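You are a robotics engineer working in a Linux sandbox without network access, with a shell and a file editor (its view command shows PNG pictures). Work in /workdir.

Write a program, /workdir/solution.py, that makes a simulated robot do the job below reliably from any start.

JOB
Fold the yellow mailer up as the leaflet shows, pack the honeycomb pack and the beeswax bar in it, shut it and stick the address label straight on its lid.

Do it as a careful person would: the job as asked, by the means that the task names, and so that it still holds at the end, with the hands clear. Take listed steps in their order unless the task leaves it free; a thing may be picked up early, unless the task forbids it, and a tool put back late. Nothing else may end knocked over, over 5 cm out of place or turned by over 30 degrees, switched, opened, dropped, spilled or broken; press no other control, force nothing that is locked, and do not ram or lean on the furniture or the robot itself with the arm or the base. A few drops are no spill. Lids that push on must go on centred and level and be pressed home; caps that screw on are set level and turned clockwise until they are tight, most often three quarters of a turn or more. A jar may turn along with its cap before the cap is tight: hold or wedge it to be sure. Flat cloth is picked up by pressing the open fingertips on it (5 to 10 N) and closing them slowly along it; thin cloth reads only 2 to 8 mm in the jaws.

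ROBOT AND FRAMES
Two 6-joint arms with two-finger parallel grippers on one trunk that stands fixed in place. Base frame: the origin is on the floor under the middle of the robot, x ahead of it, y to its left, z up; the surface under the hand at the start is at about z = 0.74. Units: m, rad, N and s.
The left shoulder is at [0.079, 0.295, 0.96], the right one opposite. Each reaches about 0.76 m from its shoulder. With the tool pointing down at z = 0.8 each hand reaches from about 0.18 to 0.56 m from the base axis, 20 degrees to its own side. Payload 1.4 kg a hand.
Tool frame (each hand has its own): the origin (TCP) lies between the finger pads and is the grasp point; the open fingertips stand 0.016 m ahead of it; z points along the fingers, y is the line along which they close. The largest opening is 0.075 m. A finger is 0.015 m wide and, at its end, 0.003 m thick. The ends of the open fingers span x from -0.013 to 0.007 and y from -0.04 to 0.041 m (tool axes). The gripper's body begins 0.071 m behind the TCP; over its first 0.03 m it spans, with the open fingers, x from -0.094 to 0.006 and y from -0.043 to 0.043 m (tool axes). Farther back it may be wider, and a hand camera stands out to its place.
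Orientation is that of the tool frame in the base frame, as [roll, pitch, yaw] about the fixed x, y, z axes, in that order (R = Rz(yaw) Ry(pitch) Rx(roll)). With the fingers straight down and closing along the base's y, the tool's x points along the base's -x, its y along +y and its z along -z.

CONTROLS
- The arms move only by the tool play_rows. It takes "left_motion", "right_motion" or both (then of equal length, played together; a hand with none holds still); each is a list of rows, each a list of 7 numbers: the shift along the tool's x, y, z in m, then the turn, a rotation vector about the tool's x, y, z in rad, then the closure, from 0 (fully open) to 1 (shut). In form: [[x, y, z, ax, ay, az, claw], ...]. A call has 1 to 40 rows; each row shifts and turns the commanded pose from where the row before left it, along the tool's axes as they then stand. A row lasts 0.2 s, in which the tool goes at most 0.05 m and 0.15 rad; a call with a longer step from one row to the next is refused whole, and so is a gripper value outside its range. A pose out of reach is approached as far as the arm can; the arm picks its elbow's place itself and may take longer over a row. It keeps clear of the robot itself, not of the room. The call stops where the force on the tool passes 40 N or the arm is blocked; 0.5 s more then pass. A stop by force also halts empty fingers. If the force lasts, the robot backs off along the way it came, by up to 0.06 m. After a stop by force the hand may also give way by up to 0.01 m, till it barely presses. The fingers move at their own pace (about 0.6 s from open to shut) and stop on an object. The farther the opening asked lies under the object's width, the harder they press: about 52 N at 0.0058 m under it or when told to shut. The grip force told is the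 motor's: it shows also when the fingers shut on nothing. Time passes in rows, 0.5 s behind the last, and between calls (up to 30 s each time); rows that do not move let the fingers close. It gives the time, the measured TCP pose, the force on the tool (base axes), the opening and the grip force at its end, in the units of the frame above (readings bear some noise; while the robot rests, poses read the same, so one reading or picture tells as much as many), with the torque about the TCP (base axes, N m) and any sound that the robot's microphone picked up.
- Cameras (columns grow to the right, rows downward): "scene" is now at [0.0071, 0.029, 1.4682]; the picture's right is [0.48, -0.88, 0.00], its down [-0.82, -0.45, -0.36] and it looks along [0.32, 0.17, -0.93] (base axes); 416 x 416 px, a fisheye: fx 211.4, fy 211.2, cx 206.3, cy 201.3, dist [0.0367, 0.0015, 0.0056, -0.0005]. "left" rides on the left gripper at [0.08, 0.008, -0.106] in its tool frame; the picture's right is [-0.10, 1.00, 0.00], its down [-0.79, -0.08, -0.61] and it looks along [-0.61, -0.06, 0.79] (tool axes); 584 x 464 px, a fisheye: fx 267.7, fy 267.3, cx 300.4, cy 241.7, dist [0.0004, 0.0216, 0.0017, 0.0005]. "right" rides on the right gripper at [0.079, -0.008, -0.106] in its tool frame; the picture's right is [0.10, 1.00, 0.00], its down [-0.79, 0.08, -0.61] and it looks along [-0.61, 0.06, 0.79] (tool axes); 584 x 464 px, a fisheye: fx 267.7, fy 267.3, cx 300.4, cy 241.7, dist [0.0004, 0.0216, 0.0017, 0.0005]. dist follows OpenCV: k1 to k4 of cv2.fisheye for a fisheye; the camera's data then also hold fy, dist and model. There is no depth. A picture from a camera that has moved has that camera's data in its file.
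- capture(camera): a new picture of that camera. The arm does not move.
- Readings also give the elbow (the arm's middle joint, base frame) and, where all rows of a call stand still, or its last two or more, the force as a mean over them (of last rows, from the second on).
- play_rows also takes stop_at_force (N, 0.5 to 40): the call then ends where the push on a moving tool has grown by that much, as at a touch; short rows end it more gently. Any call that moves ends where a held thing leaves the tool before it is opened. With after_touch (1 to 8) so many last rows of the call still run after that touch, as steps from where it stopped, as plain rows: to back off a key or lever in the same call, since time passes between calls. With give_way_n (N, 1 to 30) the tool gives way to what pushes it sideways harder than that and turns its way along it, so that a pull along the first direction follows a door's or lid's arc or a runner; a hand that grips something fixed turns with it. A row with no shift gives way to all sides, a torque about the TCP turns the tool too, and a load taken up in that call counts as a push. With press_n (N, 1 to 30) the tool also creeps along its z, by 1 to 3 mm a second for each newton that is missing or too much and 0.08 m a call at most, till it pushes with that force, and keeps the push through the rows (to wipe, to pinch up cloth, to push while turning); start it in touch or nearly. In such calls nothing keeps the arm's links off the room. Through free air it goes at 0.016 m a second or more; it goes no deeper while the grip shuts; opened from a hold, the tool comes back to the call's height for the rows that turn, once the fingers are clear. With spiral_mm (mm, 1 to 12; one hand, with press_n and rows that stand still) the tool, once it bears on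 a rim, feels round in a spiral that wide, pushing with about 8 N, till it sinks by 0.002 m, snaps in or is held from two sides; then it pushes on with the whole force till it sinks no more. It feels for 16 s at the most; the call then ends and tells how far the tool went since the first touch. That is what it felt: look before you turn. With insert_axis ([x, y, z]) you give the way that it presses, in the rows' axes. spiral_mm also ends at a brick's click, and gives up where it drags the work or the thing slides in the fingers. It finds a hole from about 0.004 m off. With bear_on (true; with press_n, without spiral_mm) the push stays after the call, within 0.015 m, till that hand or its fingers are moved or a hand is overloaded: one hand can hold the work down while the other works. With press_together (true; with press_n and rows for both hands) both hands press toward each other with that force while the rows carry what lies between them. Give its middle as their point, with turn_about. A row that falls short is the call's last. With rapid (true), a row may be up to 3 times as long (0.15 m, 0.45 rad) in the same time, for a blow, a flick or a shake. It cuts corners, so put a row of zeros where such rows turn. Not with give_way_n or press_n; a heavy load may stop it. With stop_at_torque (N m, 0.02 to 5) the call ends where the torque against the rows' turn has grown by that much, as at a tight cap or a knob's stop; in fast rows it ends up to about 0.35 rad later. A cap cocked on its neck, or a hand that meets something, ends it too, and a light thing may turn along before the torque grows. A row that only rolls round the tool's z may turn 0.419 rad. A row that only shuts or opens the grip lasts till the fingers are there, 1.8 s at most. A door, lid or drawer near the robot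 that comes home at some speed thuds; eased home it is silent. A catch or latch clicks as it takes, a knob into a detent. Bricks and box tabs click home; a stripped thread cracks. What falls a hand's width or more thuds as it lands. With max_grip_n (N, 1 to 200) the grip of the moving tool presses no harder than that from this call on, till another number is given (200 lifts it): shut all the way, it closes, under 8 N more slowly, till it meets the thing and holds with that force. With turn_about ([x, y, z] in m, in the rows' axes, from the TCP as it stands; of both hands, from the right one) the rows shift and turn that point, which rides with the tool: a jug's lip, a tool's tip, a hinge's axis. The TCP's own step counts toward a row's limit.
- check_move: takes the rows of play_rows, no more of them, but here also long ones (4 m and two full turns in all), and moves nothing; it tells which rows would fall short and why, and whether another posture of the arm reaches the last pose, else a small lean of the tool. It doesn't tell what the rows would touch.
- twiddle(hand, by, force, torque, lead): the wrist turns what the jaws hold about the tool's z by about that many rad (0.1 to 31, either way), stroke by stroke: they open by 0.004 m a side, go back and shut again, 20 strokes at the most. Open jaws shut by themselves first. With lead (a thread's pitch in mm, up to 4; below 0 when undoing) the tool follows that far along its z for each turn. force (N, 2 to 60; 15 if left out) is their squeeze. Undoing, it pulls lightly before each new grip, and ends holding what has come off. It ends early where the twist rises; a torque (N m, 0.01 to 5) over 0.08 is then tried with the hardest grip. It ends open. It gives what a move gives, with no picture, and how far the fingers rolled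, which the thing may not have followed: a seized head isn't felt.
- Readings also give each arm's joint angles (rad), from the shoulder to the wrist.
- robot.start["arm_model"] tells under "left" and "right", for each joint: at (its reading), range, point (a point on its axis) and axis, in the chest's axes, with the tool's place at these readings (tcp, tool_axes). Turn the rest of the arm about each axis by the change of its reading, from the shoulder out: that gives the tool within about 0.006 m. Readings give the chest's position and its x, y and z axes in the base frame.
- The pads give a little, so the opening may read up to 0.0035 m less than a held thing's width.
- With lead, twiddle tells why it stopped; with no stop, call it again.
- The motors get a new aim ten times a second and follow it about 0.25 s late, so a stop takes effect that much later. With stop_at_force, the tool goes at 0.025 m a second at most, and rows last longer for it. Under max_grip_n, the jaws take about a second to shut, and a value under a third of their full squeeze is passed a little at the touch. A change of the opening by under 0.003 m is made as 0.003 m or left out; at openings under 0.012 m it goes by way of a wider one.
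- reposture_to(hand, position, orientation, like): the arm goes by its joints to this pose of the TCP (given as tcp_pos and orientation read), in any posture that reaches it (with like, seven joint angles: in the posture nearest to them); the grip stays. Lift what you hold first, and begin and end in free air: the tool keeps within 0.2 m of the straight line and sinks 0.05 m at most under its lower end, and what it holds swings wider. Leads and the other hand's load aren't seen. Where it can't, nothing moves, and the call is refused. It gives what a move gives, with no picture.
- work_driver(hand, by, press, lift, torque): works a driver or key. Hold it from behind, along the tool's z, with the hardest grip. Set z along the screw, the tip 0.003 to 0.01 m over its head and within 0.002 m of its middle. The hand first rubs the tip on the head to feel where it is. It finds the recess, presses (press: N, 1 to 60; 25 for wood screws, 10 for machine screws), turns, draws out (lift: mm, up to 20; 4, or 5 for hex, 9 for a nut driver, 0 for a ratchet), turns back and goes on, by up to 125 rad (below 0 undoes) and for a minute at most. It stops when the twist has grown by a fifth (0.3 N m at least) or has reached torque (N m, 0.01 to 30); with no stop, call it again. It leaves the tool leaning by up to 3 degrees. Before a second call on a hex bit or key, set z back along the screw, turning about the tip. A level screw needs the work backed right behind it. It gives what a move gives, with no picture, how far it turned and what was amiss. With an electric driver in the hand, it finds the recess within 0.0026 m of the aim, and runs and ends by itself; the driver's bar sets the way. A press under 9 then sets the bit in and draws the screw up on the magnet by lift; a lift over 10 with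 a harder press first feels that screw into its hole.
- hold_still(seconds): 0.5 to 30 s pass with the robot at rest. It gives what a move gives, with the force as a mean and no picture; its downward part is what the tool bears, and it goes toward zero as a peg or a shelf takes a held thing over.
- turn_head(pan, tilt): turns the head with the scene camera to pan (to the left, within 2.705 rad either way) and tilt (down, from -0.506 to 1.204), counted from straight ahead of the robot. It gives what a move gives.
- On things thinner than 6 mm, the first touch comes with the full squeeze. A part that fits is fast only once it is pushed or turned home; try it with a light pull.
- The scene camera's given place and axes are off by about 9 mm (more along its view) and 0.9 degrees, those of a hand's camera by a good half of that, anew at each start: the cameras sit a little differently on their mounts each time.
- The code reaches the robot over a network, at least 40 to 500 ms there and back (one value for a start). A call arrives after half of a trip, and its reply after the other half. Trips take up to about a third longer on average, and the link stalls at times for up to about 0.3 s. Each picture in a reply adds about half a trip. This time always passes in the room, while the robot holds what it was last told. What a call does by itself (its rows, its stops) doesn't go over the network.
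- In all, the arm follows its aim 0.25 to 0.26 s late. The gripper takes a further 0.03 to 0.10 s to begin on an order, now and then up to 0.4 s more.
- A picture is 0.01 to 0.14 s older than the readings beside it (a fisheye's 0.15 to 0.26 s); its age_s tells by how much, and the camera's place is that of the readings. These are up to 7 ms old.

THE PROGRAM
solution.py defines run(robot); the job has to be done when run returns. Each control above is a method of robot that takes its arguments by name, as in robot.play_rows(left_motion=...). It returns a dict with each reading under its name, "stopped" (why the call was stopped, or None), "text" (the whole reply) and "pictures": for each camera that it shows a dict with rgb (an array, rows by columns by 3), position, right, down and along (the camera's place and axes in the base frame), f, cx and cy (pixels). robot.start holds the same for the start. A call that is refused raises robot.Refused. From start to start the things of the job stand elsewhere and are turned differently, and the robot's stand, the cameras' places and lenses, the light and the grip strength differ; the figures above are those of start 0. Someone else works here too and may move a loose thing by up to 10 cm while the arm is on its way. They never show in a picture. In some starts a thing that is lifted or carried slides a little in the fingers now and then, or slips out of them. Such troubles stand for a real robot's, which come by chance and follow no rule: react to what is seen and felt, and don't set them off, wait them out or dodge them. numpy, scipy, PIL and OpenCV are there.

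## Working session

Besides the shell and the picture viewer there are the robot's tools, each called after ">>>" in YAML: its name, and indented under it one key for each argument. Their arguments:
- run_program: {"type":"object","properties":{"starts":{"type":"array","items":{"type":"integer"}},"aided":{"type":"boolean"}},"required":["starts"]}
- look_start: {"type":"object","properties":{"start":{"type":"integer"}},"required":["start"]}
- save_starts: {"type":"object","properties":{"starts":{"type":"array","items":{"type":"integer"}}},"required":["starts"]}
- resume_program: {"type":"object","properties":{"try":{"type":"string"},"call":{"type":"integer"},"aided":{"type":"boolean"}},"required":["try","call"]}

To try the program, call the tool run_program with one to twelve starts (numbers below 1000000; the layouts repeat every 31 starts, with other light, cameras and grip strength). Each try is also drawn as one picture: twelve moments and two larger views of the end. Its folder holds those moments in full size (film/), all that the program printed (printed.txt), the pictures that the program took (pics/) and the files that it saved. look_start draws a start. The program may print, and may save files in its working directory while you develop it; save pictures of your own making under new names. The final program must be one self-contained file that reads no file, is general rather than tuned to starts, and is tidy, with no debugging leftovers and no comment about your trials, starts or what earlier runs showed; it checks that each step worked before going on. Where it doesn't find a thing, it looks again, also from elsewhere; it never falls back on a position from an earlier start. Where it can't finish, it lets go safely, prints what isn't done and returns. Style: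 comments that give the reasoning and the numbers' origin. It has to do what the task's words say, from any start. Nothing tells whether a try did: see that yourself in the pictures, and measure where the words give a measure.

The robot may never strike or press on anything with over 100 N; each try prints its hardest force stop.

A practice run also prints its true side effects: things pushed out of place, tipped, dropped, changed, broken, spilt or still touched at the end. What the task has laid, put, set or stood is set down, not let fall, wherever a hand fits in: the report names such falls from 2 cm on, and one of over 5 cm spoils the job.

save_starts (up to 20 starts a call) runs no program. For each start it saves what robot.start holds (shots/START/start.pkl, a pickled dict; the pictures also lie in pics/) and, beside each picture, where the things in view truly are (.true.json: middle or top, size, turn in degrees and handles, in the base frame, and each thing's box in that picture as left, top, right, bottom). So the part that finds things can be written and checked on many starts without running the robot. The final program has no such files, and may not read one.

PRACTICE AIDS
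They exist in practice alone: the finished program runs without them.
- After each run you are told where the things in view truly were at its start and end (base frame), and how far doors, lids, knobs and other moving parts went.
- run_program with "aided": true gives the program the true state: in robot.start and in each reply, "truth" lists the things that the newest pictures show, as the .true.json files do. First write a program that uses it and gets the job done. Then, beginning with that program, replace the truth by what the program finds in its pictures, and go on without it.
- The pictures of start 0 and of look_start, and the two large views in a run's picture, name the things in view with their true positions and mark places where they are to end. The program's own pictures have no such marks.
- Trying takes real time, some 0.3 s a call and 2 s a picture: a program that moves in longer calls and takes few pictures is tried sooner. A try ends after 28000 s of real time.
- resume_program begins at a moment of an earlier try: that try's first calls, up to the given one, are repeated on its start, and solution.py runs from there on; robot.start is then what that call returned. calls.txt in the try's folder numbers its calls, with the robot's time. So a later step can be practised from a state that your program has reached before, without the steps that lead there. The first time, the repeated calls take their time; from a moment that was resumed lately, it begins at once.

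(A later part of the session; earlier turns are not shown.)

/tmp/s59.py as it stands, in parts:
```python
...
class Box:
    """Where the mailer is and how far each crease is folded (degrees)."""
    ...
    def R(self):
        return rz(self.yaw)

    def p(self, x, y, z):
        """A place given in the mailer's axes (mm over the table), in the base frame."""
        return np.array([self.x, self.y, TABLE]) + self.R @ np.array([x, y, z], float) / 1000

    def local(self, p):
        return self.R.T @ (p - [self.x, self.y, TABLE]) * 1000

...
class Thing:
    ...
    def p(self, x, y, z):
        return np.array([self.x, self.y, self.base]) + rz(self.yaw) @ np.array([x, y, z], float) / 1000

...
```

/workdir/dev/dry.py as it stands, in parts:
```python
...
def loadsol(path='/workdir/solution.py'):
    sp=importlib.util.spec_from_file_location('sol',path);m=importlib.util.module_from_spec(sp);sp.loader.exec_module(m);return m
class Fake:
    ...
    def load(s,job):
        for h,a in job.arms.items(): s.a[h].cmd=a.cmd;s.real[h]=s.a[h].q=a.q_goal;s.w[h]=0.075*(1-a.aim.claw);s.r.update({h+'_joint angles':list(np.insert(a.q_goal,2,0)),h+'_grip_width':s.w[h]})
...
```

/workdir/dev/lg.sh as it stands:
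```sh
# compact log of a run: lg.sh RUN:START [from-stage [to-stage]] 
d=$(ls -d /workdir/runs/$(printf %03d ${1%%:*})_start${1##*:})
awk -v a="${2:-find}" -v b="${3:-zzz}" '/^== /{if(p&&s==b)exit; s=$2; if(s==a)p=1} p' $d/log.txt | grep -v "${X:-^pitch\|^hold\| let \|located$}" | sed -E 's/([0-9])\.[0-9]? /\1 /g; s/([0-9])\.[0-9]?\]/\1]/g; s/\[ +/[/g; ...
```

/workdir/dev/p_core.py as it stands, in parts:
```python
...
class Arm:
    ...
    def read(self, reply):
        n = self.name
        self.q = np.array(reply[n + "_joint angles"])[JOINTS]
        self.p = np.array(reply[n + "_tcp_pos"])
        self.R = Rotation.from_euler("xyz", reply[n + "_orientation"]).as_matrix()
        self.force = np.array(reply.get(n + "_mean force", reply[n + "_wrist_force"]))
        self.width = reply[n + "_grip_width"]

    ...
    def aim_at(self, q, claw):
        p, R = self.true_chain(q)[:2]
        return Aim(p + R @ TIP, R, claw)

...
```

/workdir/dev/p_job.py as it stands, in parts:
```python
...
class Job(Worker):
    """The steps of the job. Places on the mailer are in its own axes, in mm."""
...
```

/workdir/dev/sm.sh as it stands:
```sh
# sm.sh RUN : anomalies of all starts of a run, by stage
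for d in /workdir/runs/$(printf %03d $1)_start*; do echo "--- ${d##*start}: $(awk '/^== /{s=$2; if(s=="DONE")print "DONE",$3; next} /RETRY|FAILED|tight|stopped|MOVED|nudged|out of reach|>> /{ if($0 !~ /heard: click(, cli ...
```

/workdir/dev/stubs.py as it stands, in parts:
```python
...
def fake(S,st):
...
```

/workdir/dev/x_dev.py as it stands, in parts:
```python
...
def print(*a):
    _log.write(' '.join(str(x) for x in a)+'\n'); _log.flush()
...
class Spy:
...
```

```bash
cd /workdir/dev; ./sm.sh 61
```

```text
--- 1: front:tight left 0.33;rfe:tight left 0.64;pack:tight left 0.3;pack: MOVED bar [(0.2243), (0.3259), 0.75] 5.0 -> [(0.3113), (0.3778), 0.75] 5.0 0;pack:234 nudged l:[-285.1 -80.2 41.4] lag[-0.8 0.2 -3.6] F[-0.5 2.2 -1.6] w0.0 g39 M(-4,-1,-0);pack:tight left 0.3;pack: MOVED bar [(0.3113), (0.3778), 0.75] 5.0 -> [(0.4004), (0.4267), 0.75] 5.0 0;pack:239 nudged l:[-337.3 3.1 41. ] lag[-0.1 -0.8 -4. ] F[-0.8 1.9 -2.8] w0.0 g38 M(-4,-1,-0);pack:tight left 0.78;pack:tight left 0.72;pack:tight travel left 0.77 0.9;lw: MOVED pack [(0.4001), (0.1237), 0.756] 179.0 -> [(0.3911), (0.1047), 0.757] 179.0 0;lw: MOVED bar [(0.4011), (0.0507), 0.753] -1.0 -> [(0.394), (0.0327), 0.753] -1.0 0;close: MOVED pack [(0.3941), (0.1067), 0.756] 178.0 -> [(0.3861), (0.1097), 0.756] 178.0 0;close: MOVED bar [(0.395), (0.0337), 0.753] -2.0 -> [(0.387), (0.0367), 0.753] -2.0 0;label:tight right 0.37;label:tight travel right 0.19 0.23;DONE 1215.4;
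--- 11: bring: MOVED bar [(0.4262), (0.0974), 0.75] 24.4 -> [(0.4037), (0.1713), 0.75] 39.4 0;lr: (left hand): the force on the tool passed its limit at 40 N ;lr: (left hand): the force on the tool passed its limit at 46 N ;lr: (left hand): the force on the tool passed its limit at 45 N ;lr: (left hand): the force on the tool passed its limit at 41 N ;lr:RETRY None {'back': 46, 'left outer': 52, 'left top': 42, 'left inner': 66};lr:FAILED Unfinished('the card springs back');
--- 16: rfe:tight left 0.6;lr: >> stopped in row 8 (left hand): the held thing left the tool; the commanded pose is now the measured one;lr: (left hand): the held thing left the tool; the commanded pose is now the measured one [];pack:tight left 0.3;pack: MOVED bar [(0.5854), (0.3479), 0.75] -78.6 -> [(0.4764), (0.3451), 0.75] -78.6 0;pack:237 nudged l:[-267.1 68.4 44.7] lag[ 2.5 -1.1 -0.3] F[ 0. 1.6 -2. ] w0.0 g40 M(-1,-2,0);pack:tight left 0.78;pack:tight left 0.72;close: MOVED pack [(0.3999), (0.1126), 0.756] -2.6 -> [(0.3919), (0.1156), 0.756] -2.6 0;close: MOVED bar [(0.4014), (0.0396), 0.753] 178.4 -> [(0.3924), (0.0426), 0.753] 178.4 0;DONE 1172.5;
--- 2: bring:tight left 0.3;bring: MOVED bar [(0.6629), (0.2274), 0.75] -118.4 -> [(0.5509), (0.2301), 0.75] -118.4 0;bring:27 nudged l:[ -12.5 -186.4 44. ] lag[-1.2 0.1 -1. ] F[-5. 0.1 -3.2] w0.0 g43;lbe:RETRY None {'left back ear': 0};lbe:FAILED Unfinished('the card springs back');
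--- 22: rfe:tight left 0.6;pack:tight left 0.78;pack:tight left 0.3;pack: MOVED pack [(0.2894), (0.4002), 0.753] -153.4 -> [(0.3747), (0.4546), 0.753] -153.4 0;pack:265 nudged l:[-385.2 -3. 49.3] lag[-0.4 1.3 -2.7] F[ 0.3 -0.4 -2.1] w0.0 g40 M(-1,-1,0);pack:tight left 0.72;lw: MOVED pack [(0.3875), (0.1066), 0.756] -180.4 -> [(0.3904), (0.1025), 0.757] 178.6 0;close: MOVED pack [(0.3914), (0.1025), 0.756] 178.6 -> [(0.3835), (0.1076), 0.756] 178.6 0;close: MOVED bar [(0.399), (0.0295), 0.753] 178.6 -> [(0.392), (0.0345), 0.753] 178.6 0;DONE 1116.7;
--- 25: rfe:tight left 0.64;pack:tight left 0.78;pack:tight left 0.72;DONE 1205.4;
--- 27: rfe:tight left 0.6;pack:tight left 0.78;pack:tight left 0.72;rw: MOVED bar [(0.3819), (0.0246), 0.753] -1.4 -> [(0.3859), (0.0257), 0.753] -1.4 0;close: MOVED pack [(0.3888), (0.0988), 0.756] -2.4 -> [(0.3786), (0.1035), 0.756] -2.4 0;close: MOVED bar [(0.3868), (0.0267), 0.753] -2.4 -> [(0.3777), (0.0304), 0.753] -2.4 0;DONE 1215.5;
--- 30: lbe:RETRY None {'left back ear': 0};lbe:FAILED Unfinished('the card springs back');
```

```bash
cd /workdir/dev; W=170 ./lg.sh 61:2 lbe lbe | head -28; echo; W=170 ./lg.sh 61:30 lbe lbe | head -24;  echo; W=170 ./lg.sh 61:11 lr lr | head -36; grep -h "^hold" ../runs/061_start{2,30,11,1,16}/log.txt | sed -n '1,40p' | tr '\n' ' ' | sed -E 's/ +/ /g' | cut -c1-1500
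```

```text
== lbe 439 195 493
139 touch r:[53 28 0] lag[-2 3 5] F[3 -3 11] w0 g44 M(-3,4,1)
140 press r:[57 23 -5] lag[2 -1 -4] F[-3 5 11] w0 g44 M(-3,4,1)
143 touch l:[-152 81 -0] lag[1 -0 7] F[-1 -4 8] M(-3,4,0)
144 pushed l:[-116 85 4] lag[30 3 5] F[-2 -3 0] r:[51 23 -2] lag[-3 -1 -1] F[6 0 16] w0 g43 M(-3,4,0)
145 cracked l:[-111 86 36] lag[23 4 -4] F[-0 0 -2] M(-3,4,0)
148 touch l:[-151 80 -0] lag[2 -1 7] F[1 4 10] M(-3,4,0)
149 pushed l:[-111 84 5] lag[35 2 5] F[0 2 -0] r:[50 22 -1] lag[-4 -2 -1] F[5 2 12] w0 g44 M(-4,3,0)
150 cracked l:[-107 87 40] lag[27 5 -1] F[0 1 0] M(-4,3,0)
153 touch l:[-152 80 -0] lag[2 -1 7] F[-0 0 9] M(-4,3,0)
154 pushed l:[-111 86 5] lag[36 4 6] F[-1 -0 0] r:[51 22 -1] lag[-3 -2 -0] F[3 3 11] w0 g43 M(-4,3,0)
155 cracked l:[-107 87 41] lag[27 5 -0] F[-1 -7 0] M(-4,3,0)
158 raised l:[-117 80 28] lag[11 -1 -0] F[0 4 -2] M(-4,3,0)
159 folded l:[-54 79 21] lag[1 -2 2] F[-2 -5 1] M(-4,3,1)
 states [5 0 11 17 20]
 look (421,16,-88) err(-0.3,0.1,-0.4) found0.94 moved(-4,3,1) Rfe0/-9
 spot scene feeder (672,-243,93) score0.63 found1.00 
 spot scene label (625,-247,94) score0.80 found1.00 err(-5.1,2.5,0.6)
RETRY None {'left back ear': 0}
167 touch r:[52 28 0] lag[-2 3 5] F[1 -1 6] w0 g44 M(-3,3,0)
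168 press r:[57 22 -5] lag[2 -2 -3] F[-4 2 15] w0 g44 M(-3,3,0)
171 touch l:[-151 79 -0] lag[3 -2 7] F[0 5 10] M(-3,3,0)
172 pushed l:[-115 83 8] lag[32 1 7] F[0 0 1] r:[50 22 -2] lag[-4 -2 -0] F[3 2 15] w0 g44 M(-3,3,0)
173 cracked l:[-111 84 39] lag[23 2 -2] F[-1 -4 -0] M(-3,3,0)
176 touch l:[-150 80 0] lag[3 -1 8] F[-1 -1 8] M(-3,3,0)
177 pushed l:[-110 85 7] lag[36 3 7] F[-0 -4 0] r:[50 22 -2] lag[-4 -2 -0] F[7 -1 15] w0 g43 M(-3,3,0)
178 cracked l:[-107 88 41] lag[27 6 -0] F[-2 -6 0] M(-3,3,0)
181 touch l:[-150 78 -0] lag[3 -3 8] F[-1 -5 8] M(-3,3,0)

== lbe 430 195 478
139 touch r:[50 28 0] lag[-4 3 5] F[1 -1 7] M(-5,5,0)
140 press r:[54 21 -5] lag[-0 -3 -3] F[-0 2 16] M(-5,5,0)
143 touch l:[-152 79 0] lag[2 -2 8] F[-0 1 13] M(-5,5,0)
144 pushed l:[-116 85 6] lag[30 3 4] F[-2 -5 1] r:[50 23 -2] lag[-4 -1 -0] F[6 -0 14] M(-5,5,0)
145 cracked l:[-112 85 38] lag[22 3 -5] F[1 2 -1] M(-5,5,0)
148 touch l:[-150 78 0] lag[4 -3 8] F[-2 -3 14] M(-5,5,0)
149 pushed l:[-110 86 6] lag[37 4 5] F[0 3 -0] r:[49 23 -1] lag[-5 -1 -0] F[4 2 13] M(-5,5,0)
150 cracked l:[-107 87 40] lag[27 5 -3] F[-0 -5 0] M(-5,5,0)
153 touch l:[-150 79 0] lag[3 -2 8] F[-2 -3 14] M(-5,5,0)
154 pushed l:[-111 85 4] lag[36 3 3] F[0 2 -0] r:[49 23 -1] lag[-5 -2 -0] F[5 1 13] M(-5,5,0)
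155 cracked l:[-108 87 37] lag[26 5 -6] F[-0 -0 -0] M(-5,5,0)
158 raised l:[-117 80 26] lag[10 -1 -3] F[-0 -0 -1] M(-5,5,0)
159 folded l:[-54 80 18] lag[1 -1 -0] F[-0 0 0] M(-5,5,0)
 states [5 0 12 19 21]
 look (403,-15,-91) err(0.6,-0.6,0.3) found0.92 moved(-5,4,-0) Rfe0/-10
RETRY None {'left back ear': 0}
167 touch r:[51 27 0] lag[-3 2 5] F[2 -4 7] M(-4,5,0)
168 press r:[54 20 -5] lag[-0 -4 -3] F[-1 2 15] M(-4,5,0)
171 touch l:[-151 80 0] lag[3 -1 8] F[-1 -2 15] M(-4,5,0)
172 pushed l:[-114 86 7] lag[33 4 4] F[-1 -5 0] r:[49 22 -2] lag[-5 -2 -0] F[7 0 18] M(-4,5,0)
173 cracked l:[-110 86 39] lag[24 4 -4] F[-1 -3 -1] M(-4,5,0)
176 touch l:[-149 79 1] lag[4 -2 9] F[-0 -0 13] M(-4,5,0)
177 pushed l:[-108 85 5] lag[38 3 3] F[-0 -0 -0] r:[48 22 -2] lag[-6 -2 -0] F[7 -0 17] M(-5,5,0)

== lr 581 212 604
154 touch r:[19 -0 1] lag[-0 -0 7] F[0 -3 10] w0 g44
155 press r:[19 -1 0] lag[-0 -1 -0] F[0 -1 21] w0 g44
158 touch l:[-224 -9 -0] lag[0 -2 7] F[-0 -0 17]
159 pushed l:[-215 -9 2] lag[1 -2 0] F[-7 5 1] w30 g4 r:[15 -1 0] lag[-4 -1 0] F[9 -3 20] w0 g44
160 cracked l:[-197 -8 49] lag[-2 -1 -7] F[-3 -0 0] w30 g2 Lo=2 Lt=30 Li=16
 look (419,-90,-91) err(0.5,1.0,-0.2) found0.94 moved(-1,-1,0)
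168 pinched r:[94 91 38] lag[-0 -1 1] F[0 -0 0] w2 g57 M(-2,-0,-0)
169 up r:[94 67 48] lag[0 -2 -0] F[-1 3 5] w2 g57 M(-2,0,-0) back=29
172 pinched l:[-96 68 49] lag[-1 -1 -0] F[-3 -4 0] w2 g57 M(-2,0,-1) Lbe=90
176 up l:[-95 41 45] lag[-0 -3 -3] F[1 1 6] w2 g56 M(-2,-0,-0) back=59
179 pinched r:[95 44 51] lag[0 -0 2] F[1 -4 0] w1 g58 M(-2,-0,-0)
183 up r:[96 20 36] lag[1 -2 0] F[-0 0 6] w1 g57 M(-2,0,-0) back=89
184 bear r:[93 18 34] lag[-0 -4 -1] F[3 -3 13] w2 g57 M(-2,1,-0)
 look (421,-88,-91) err(-0.4,0.6,-0.2) found0.75 moved(-2,1,-0)
stopped: stopped in row 7 (left hand): the force on the tool passed its limit at 40 N (the readings are from after the stop); the commanded pose is now the measured one [
190 touch l:[-225 -10 8] lag[-0 -0 -0] F[-0 0 -1] Rbe=92
191 under l:[-218 -14 5] lag[-6 -0 -3] F[-5 -2 0] Lt=7
192 (178, 47) l:[-189 -12 42] lag[-11 1 -5] F[-5 0 0] M(9,2,1) back=90 Lt=32 Li=16 Rbe=94
193 (79, 73) l:[-81 -11 73] lag[-2 2 0] F[-2 0 3] M(12,2,0) Lo=49 Lt=90 Li=12
stopped: stopped in row 12 (left hand): the force on the tool passed its limit at 46 N (the readings are from after the stop); the commanded pose is now the measured one 
197 (73, 15) l:[-65 1 58] lag[-1 -0 -0] F[-1 -2 4] w40 g4 M(27,6,-2) Lfe=142 Lbe=93 Lo=76 Lt=29 Li=87 Rbe=96
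stopped: stopped in row 11 (left hand): the force on the tool passed its limit at 45 N (the readings are from after the stop); the commanded pose is now the measured one 
201 shut l:[-66 6 58] lag[-2 0 -0] F[-0 0 4] w33 g4 M(26,7,-2) Lfe=130 Lo=80 Lt=25 Li=91
stopped: stopped in row 12 (left hand): the force on the tool passed its limit at 41 N (the readings are from after the stop); the commanded pose is now the measured one 
205 shut l:[-69 9 57] lag[-3 -0 -0] F[-0 0 2] w29 g1 M(14,8,-2) Lfe=93 Lo=90 Lt=37 Li=79 Rbe=93
206 shut l:[-89 -8 12] lag[5 5 4] F[4 3 4] w8 g57 M(8,7,-1) Lfe=90 Lbe=90 Lt=69 Li=111
208 wiped l:[-91 -3 4] lag[2 10 0] F[1 -4 7] w9 g5 M(7,7,-2) Lt=70 Li=110
 states [5 -55 332 228 111 -80]
 look (425,-91,-92) err(-0.0,-0.3,0.2) found0.88 moved(3,4,-0) Lo52/64
RETRY None {'back': 46, 'left outer': 52, 'left top': 42, 'left inner': 66}
218 pinched r:[94 55 51] lag[0 -1 1] F[0 -3 0] w2 g57 M(-3,1,-1) back=46 Lo=64 Lt=35 Li=66 Rbe=90
219 up r:[95 20 34] lag[0 -2 -1] F[0 0 5] w2 g57 M(-4,2,-2) tilt1 back=89
220 bear r:[93 18 32] lag[-1 -4 -3] F[1 -3 13] w2 g57 M(-4,2,-2)
 look (427,-87,-93) err(0.7,0.9,0.2) found0.73 moved(-4,2,-2) Lo52/64
223 touch l:[-227 -14 2] lag[1 -0 8] F[-13 -9 22] w0 g40 Lo=51 Lt=32
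hold [-70. 30. 2.6] [ 0. 0. -1.] [-1. 0. 0.] hold [-15. -81. 2.6] [ 0.3 -0.1 -0.9] [-0.9 -0.4 -0.2] hold [40. 22. 2.6] [ 0. 0.8 -0.6] [-0.7 -0.5 -0.6] hold [60. 22. 2.6] [ 0.5 0.6 -0.6] [-0.9 0.3 -0.4] hold [55. 25. 2.6] [ 0.4 0.2 -0.9] [-0.5 0.9 -0. ] hold [55. 25. 2.6] [ 0.4 0.2 -0.9] [-0.5 0.9 -0. ] hold [55. 25. 2.6] [ 0.4 0.2 -0.9] [-0.5 0.9 -0. ] hold [55. 25. 2.6] [ 0.4 0.2 -0.9] [-0.5 0.9 -0. ] hold [-70. 30. 2.6] [ 0. 0. -1.] [-1. 0. 0.] hold [-15. -81. 2.6] [ 0.4 -0. -0.9] [-0.7 -0.7 -0.3] hold [60. 22. 2.6] [-0.1 0.2 -1. ] [-0.9 -0.3 -0. ] hold [60. 22. 2.6] [ 0.5 0.6 -0.6] [-0.9 0.3 -0.4] hold [55. 25. 2.6] [ 0.4 0.2 -0.9] [-0.5 0.9 -0. ] hold [55. 25. 2.6] [ 0.4 0.2 -0.9] [-0.5 0.9 -0. ] hold [55. 25. 2.6] [ 0.4 0.2 -0.9] [-0.5 0.9 -0. ] hold [55. 25. 2.6] [ 0.4 0.2 -0.9] [-0.5 0.9 -0. ] hold [-55. 25. 2.6] [ 0. -0.3 -1. ] [-1. 0. 0.] hold [-15. -81. 2.6] [ 0.3 -0.1 -0.9] [-0.9 -0.4 -0.2] hold [40. 22. 2.6] [ 0. 0.8 -0.6] [-0.7 -0.5 -0.6] hold [60. 22. 2.6] [ 0.5 0.6 -0.6] [-0.9 0.3 -0.4] hold [55. 25. 2.6] [ 0.5 0.2 -0.8] [-0.9 0.1 -0.5] hold [-40. 22. 2.6] [ 0.3 -0.7 -0.6] [-0.8 0.2 -0.6] hold [20. -0. 2.6] [ 0. 0. -1.] [-1. 0. 0.] hold [-70. 30. 2.6] [ 0. 0. -1.] [-1. 0. 0.] hold [-15. -81. 2.6] [ 0.3 -0.1 -0.9] [-0.9 -0.4 -0.2] hold [40. 22. 2.6] [ 0.1 0.7 -0.8] [-0.8 -0.4 -0.4] hold [60. 22. 2.6] [ 0.5 0.6 -0.6] [-0.9 0.3 -0.4] hold [55. 25. 2.6] [ 0.4 0.2 -0.9] [-0.5 0.9 -0. ] hold [-40. 22. 2.6] [ 0.3 -0.7 -0.6] [-0.8 0.2 -0.6] hold [20. -0. 2.6] [ 0. 0. -
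```

```bash
cd /workdir/dev; W=150 ./lg.sh 61:11 lr lr | sed -n '37,62p'; cat > t_hold.py <<'E'
from stubs import *
import re
S=loadsol();np.set_printoptions(precision=0,suppress=True)
for st in sys.argv[2:]:
    d=f'/workdir/runs/{int(sys.argv[1]):03d}_start{st}';f=fake(S,st);job=S.Job(S.Spy(f));R=pickle.load(open(d+'/rec.pkl','rb'));rec=R['rec']
    for h in S.HANDS: job.arms[h].err=R['err'][h]
    log=open(d+'/log.txt').read()
    for m in re.finditer(r'(\d+) bear (\w)(.*?)\n(\d+) shut',log,re.S):
        h={'l':'left','r':'right'}[m[2]];ks=[int(m[1])]+[int(k) for k in re.findall(r'\n(\d+) \(',m[3])]+[int(m[4])]
        P=[job.arms[h].aim_at(rec[k]['q'][h],1).p for k in ks];B=[S.Box(*rec[k]['box']) for k in ks]
        print(st,h,*[f"{(B[0].local(p)-B[0].local(P[0]))[:2]}{(B[0].local(b.p(-94 if h=='right' else 94,0,0))-[-94 if h=='right' else 94,0,0])[:2]}" for p,b in zip(P[1:],B[1:])])
E
python3 t_hold.py 61 11 27 1 16 22 25; python3 t_hold.py 60 2 7
```

```text
224 under l:[-213 -18 7] lag[-1 -4 -0] F[0 -0 -1] w0 g41
225 (178, 47) l:[-178 -15 45] lag[-0 -1 -1] F[0 0 -2] w0 g40
226 (79, 73) l:[-91 -7 67] lag[-12 6 -5] F[-12 -5 7] w50 g2 M(11,4,-2) Lfe=78 Lo=25 Lt=82 Li=43 Rbe=92
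227 (73, 15) l:[-69 -10 17] lag[3 3 2] F[0 0 3] M(9,3,-1) Lfe=94 Lbe=94 Lo=22 Lt=70 Li=105
228 shut l:[-89 -10 13] lag[5 3 3] F[4 2 4] w2 g57 M(9,3,-1) Lfe=90 Lo=18 Lt=69 Li=109
 states [5 13 396 327 210 18]
 look (428,-93,-94) err(-0.7,0.5,-0.1) found0.86 moved(5,0,-1) Lo52/33
RETRY None {'back': 46, 'left outer': 52, 'left top': 42, 'left inner': 66}
237 pinched r:[95 56 52] lag[0 -0 1] F[0 -0 1] w2 g57 back=46 Lfe=91 Lo=33 Lt=40 Li=70 Rbe=90
238 up r:[95 21 35] lag[1 -2 -0] F[0 -0 6] w2 g57 M(-2,1,-1) back=89
239 bear r:[94 19 33] lag[-0 -3 -2] F[1 -3 13] w2 g57 M(-2,1,-0)
 look (430,-91,-94) err(-2.5,1.2,-0.2) found0.75 moved(-2,1,-0) Lo52/33
242 touch l:[-227 -15 1] lag[1 -1 8] F[-13 -11 22] w0 g43 M(2,-1,0) Lt=36 Li=66
243 under l:[-212 -16 6] lag[-0 -2 -1] F[0 0 -2] w0 g43 M(2,-1,0)
244 (178, 47) l:[-177 -15 46] lag[0 -1 -1] F[-0 0 -2] w0 g43 M(2,-1,0)
245 (79, 73) l:[-81 -13 73] lag[-2 0 0] F[-2 -2 3] M(5,1,-0) Lfe=97 Lbe=98 Lo=24 Lt=64 Li=80
246 (73, 15) l:[-68 -11 18] lag[4 2 3] F[1 1 1] M(5,1,-0) Lfe=95 Lbe=95 Lt=67 Li=107
247 shut l:[-90 -12 13] lag[3 1 3] F[4 1 5] w2 g57 M(6,1,0) Lfe=91 Lbe=93 Lo=16 Lt=65
 states [5 -10 359 323 206 15]
 look (431,-91,-95) err(-0.9,-0.1,0.1) found0.85 moved(2,-0,-1) Lo52/19
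RETRY None {'back': 46, 'left outer': 52, 'left top': 42, 'left inner': 66}
256 pinched r:[93 57 52] lag[-1 0 1] F[0 -2 1] w2 g57 M(-4,1,-1) back=46 Lo=19 Lt=36 Li=66
257 up r:[93 21 35] lag[-0 -1 -0] F[-1 2 4] w2 g57 M(-5,2,-1) tilt1 back=89 Rbe=89
258 bear r:[92 18 33] lag[-2 -4 -1] F[2 0 7] w2 g57 M(-5,2,-1)
 look (434,-85,-96) err(-2.3,0.7,0.0) found0.73 moved(-5,2,-1) Lo52/19
261 touch l:[-227 -15 1] lag[1 -1 8] F[-11 -10 21] w0 g43 M(2,-1,-0)
11 right [6. 1.][9. 1.] [9. 1.][12.  3.] [21.  2.][26. 10.] [20.  3.][25. 11.]
11 right [-0.  0.][-0.  0.] [9. 2.][11.  7.] [8. 1.][10.  5.] [7. 1.][9. 5.]
11 right [0. 1.][-0.  0.] [2. 1.][3. 3.] [2. 1.][3. 3.] [2. 1.][3. 2.]
11 right [ 1. -0.][-0.  0.] [ 1. -0.][-0.  0.] [ 1. -0.][-0.  0.] [2. 0.][ 2. -2.]
27 right [0. 0.][ 0. -1.] [0. 0.][ 0. -1.] [0. 0.][ 1. -1.] [1. 0.][3. 0.]
27 left [-0.  1.][-0.  0.] [-0.  1.][-0.  0.] [-0.  1.][-0.  0.] [-0.  1.][-1.  1.]
1 right [3. 1.][4. 1.] [3. 1.][4. 0.] [3. 1.][4. 0.] [3. 1.][5. 1.]
1 left [0. 0.][ 0. -0.] [0. 0.][0. 0.] [0. 0.][ 0. -0.] [0. 1.][-0.  0.]
16 right [1. 1.][2. 1.] [1. 1.][1. 1.] [1. 2.][ 2. -1.] [1. 3.][ 3. -0.]
16 left [-0.  1.][-1.  1.] [-1.  0.][-1.  1.] [-1.  1.][-1.  1.] [-1.  1.][-1.  2.]
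22 right [2. 1.][2. 1.] [2. 1.][2. 2.] [2. 1.][1. 1.] [2. 2.][3. 2.]
22 left [-1. -1.][-1.  1.] [-1. -0.][-1.  1.] [-1. -0.][-1.  1.] [-2. -0.][-2.  1.]
25 right [1. 1.][2. 1.] [1. 1.][2. 1.] [2. 1.][3. 1.] [3. 1.][4. 1.]
25 left [0. 1.][ 0. -0.] [0. 1.][ 0. -0.] [0. 1.][0. 0.] [-0.  1.][-1.  1.]
2 right [5. 1.][7. 4.] [5. 1.][7. 4.] [4. 0.][5. 4.] [ 4. -0.][6. 4.]
2 left [6. 1.][7. 3.] [4. 1.][4. 5.] [-3.  1.][-5.  9.] [-3.  1.][-5.  9.]
7 right [1. 0.][0. 0.] [1. 0.][ 1. -0.] [1. 1.][ 1. -1.] [1. 1.][ 2. -0.]
7 left [-3. -0.][-5.  3.] [-3. -0.][-5.  3.] [-3. -0.][-5.  3.] [-3. -0.][-5.  3.]
```

```bash
cd /workdir/dev; for s in 1 16 22 25 27; do echo "#### $s"; W=150 ./lg.sh 61:$s close label | grep "soft\|(69\|cupped\|down\|home\|held\|scene label\|peel \|laid" | sed -E 's/ w[0-9]+ g[0-9]+//'; done; ls ../runs/061_start25/film
```

```text
#### 1
316 soft l:[-8 -30 70] lag[-3 -1 -0] F[-1 1 3] M(-2,-1,-0) lid=81 tuck=60
329 lead (69, 119) [7 2 0] l:[-6 -44 60] lag[-8 -2 -0] F[-2 -4 2] M(-2,0,-1) back=89 lid=74
330 cupped l:[-4 -33 63] lag[-7 8 1] F[-3 -5 8] M(-2,1,-1) back=85 tuck=128
331 down l:[-5 5 73] lag[-0 5 1] F[-1 -1 2] M(-2,-1,-0) lid=72 tuck=102 Ri=97
334 home l:[-10 -11 55] lag[-5 -4 -5] F[-0 0 4] M(-6,-8,-1) back=91 lid=91 tuck=89
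 spot scene label (382,-306,72) score0.85 found1.00 err(1.9,1.9,1.3)
peel 1 55
 held [-1 66 0 4] found0.84 [403 59 852] ([(0.4051), (0.0587), 0.851], (-92.0), 44)
346 laid r:[21 -26 73] lag[-0 -0 2] F[0 0 1] M(-2,-3,-0)
 spot scene label (390,54,-92) score0.73 found1.00 err(-0.4,-1.8,-0.1)
#### 16
307 soft l:[-6 -31 73] lag[-1 -2 2] F[-1 0 3] lid=79 tuck=59
320 lead (69, 119) [0 -0 0] l:[-5 -43 65] lag[-0 0 3] F[-2 -4 2] lid=71 tuck=116
321 cupped l:[-5 -36 66] lag[-0 8 4] F[-0 -1 3] M(-0,2,-1) tuck=126
322 down l:[-4 5 75] lag[0 5 3] F[-1 -1 2] lid=70 tuck=103
325 home l:[-9 -13 56] lag[-4 -6 -4] F[-0 -0 3] M(-4,-9,-0) lid=91 tuck=89
 spot scene label (536,-222,78) score0.82 found1.00 err(-2.0,1.1,0.4)
peel 1 45
 held [0 60 -1 4] found0.77 [402 67 855] ([(0.4032), (0.0687), 0.855], (-92.6), 45)
337 laid r:[21 -19 71] lag[0 0 0] F[0 0 2] M(-0,-3,-0)
 spot scene label (392,66,-92) score0.73 found1.00 err(-2.1,-0.1,-0.1)
#### 22
325 soft l:[-10 -28 71] lag[-5 0 0] F[-0 -0 3] lid=80 tuck=59
338 lead (69, 119) [13 1 0] l:[-2 -41 60] lag[-11 0 -1] F[-1 -2 3] back=88 lid=73 tuck=122
339 cupped l:[-0 -28 64] lag[-8 13 3] F[-2 -5 8] back=84 lid=71 tuck=132
340 down l:[-3 11 75] lag[1 10 3] F[-0 -0 2] M(0,-2,0) lid=66 tuck=104 Rt=85
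343 home l:[-9 -4 56] lag[-4 2 -4] F[1 1 4] M(-5,-8,-1) back=91 lid=90 tuck=90 Ri=95
 spot scene label (325,-221,60) score0.84 found1.00 err(-3.4,4.3,0.0)
peel 1 60
 held [0 65 0 4] found0.80 [400 53 853] ([(0.4021), (0.0545), 0.854], (-91.4), 45)
355 laid r:[20 -26 72] lag[0 -1 1] F[-0 1 1] M(-1,-2,0)
 spot scene label (385,53,-91) score0.71 found1.00 err(-3.7,0.1,1.0)
#### 25
353 soft l:[-3 -26 71] lag[1 2 -0] F[-1 1 3] lid=81 tuck=62
366 lead (69, 119) [-10 -4 0] l:[-4 -43 65] lag[10 4 4] F[1 -4 3] lid=72
367 cupped l:[-7 -34 65] lag[8 13 3] F[0 -1 5] M(-1,3,-1) tuck=127
368 down l:[-4 3 71] lag[0 3 -0] F[-1 -1 1] M(-1,1,-1) lid=76 tuck=100
371 home l:[-7 -5 56] lag[-2 1 -4] F[0 2 4] M(-2,-1,-1) lid=91 tuck=89
 spot scene label (485,-262,63) score0.85 found1.00 err(-0.8,-0.1,-0.1)
peel 1 45
 held [7 61 -0 3] found0.84 [399 66 856] ([(0.4015), (0.0727), 0.856], (-91.8), 44)
383 laid r:[12 -20 70] lag[-1 -0 -0] F[-0 -0 2]
 spot scene label (390,82,-91) score0.75 found1.00 err(-0.9,0.7,-0.2)
#### 27
339 soft l:[-7 -29 71] lag[-2 -0 -0] F[1 4 0] lid=82 tuck=59
352 lead (69, 119) [2 0 0] l:[-5 -43 62] lag[-3 -0 0] F[-2 -3 2] back=88 lid=75
353 cupped l:[-6 -35 63] lag[-3 7 2] F[-1 -2 6] M(-1,3,-1) lid=77 tuck=123
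354 down l:[-5 5 74] lag[-0 5 2] F[-0 -1 1] lid=73 tuck=102
357 home l:[-10 -11 56] lag[-5 -4 -3] F[-1 -0 5] M(-6,-9,-1) back=91 lid=91 tuck=89
 spot scene label (318,-213,88) score0.82 found1.00 err(-3.2,0.3,-1.1)
peel 1 60
 held [2 64 0 3] found0.82 [397 53 850] ([(0.3991), (0.0541), 0.849], (-92.4), 44)
369 laid r:[17 -21 70] lag[-1 2 -0] F[-1 0 1] M(-1,-2,0)
 spot scene label (384,53,-93) score0.68 found1.00 err(-2.6,-0.5,-0.6)
00_0s.png
01_128s.png
02_300s.png
03_460s.png
04_600s.png
05_683s.png
06_804s.png
07_911s.png
08_996s.png
09_1040s.png
10_1143s.png
11_1206s.png
```

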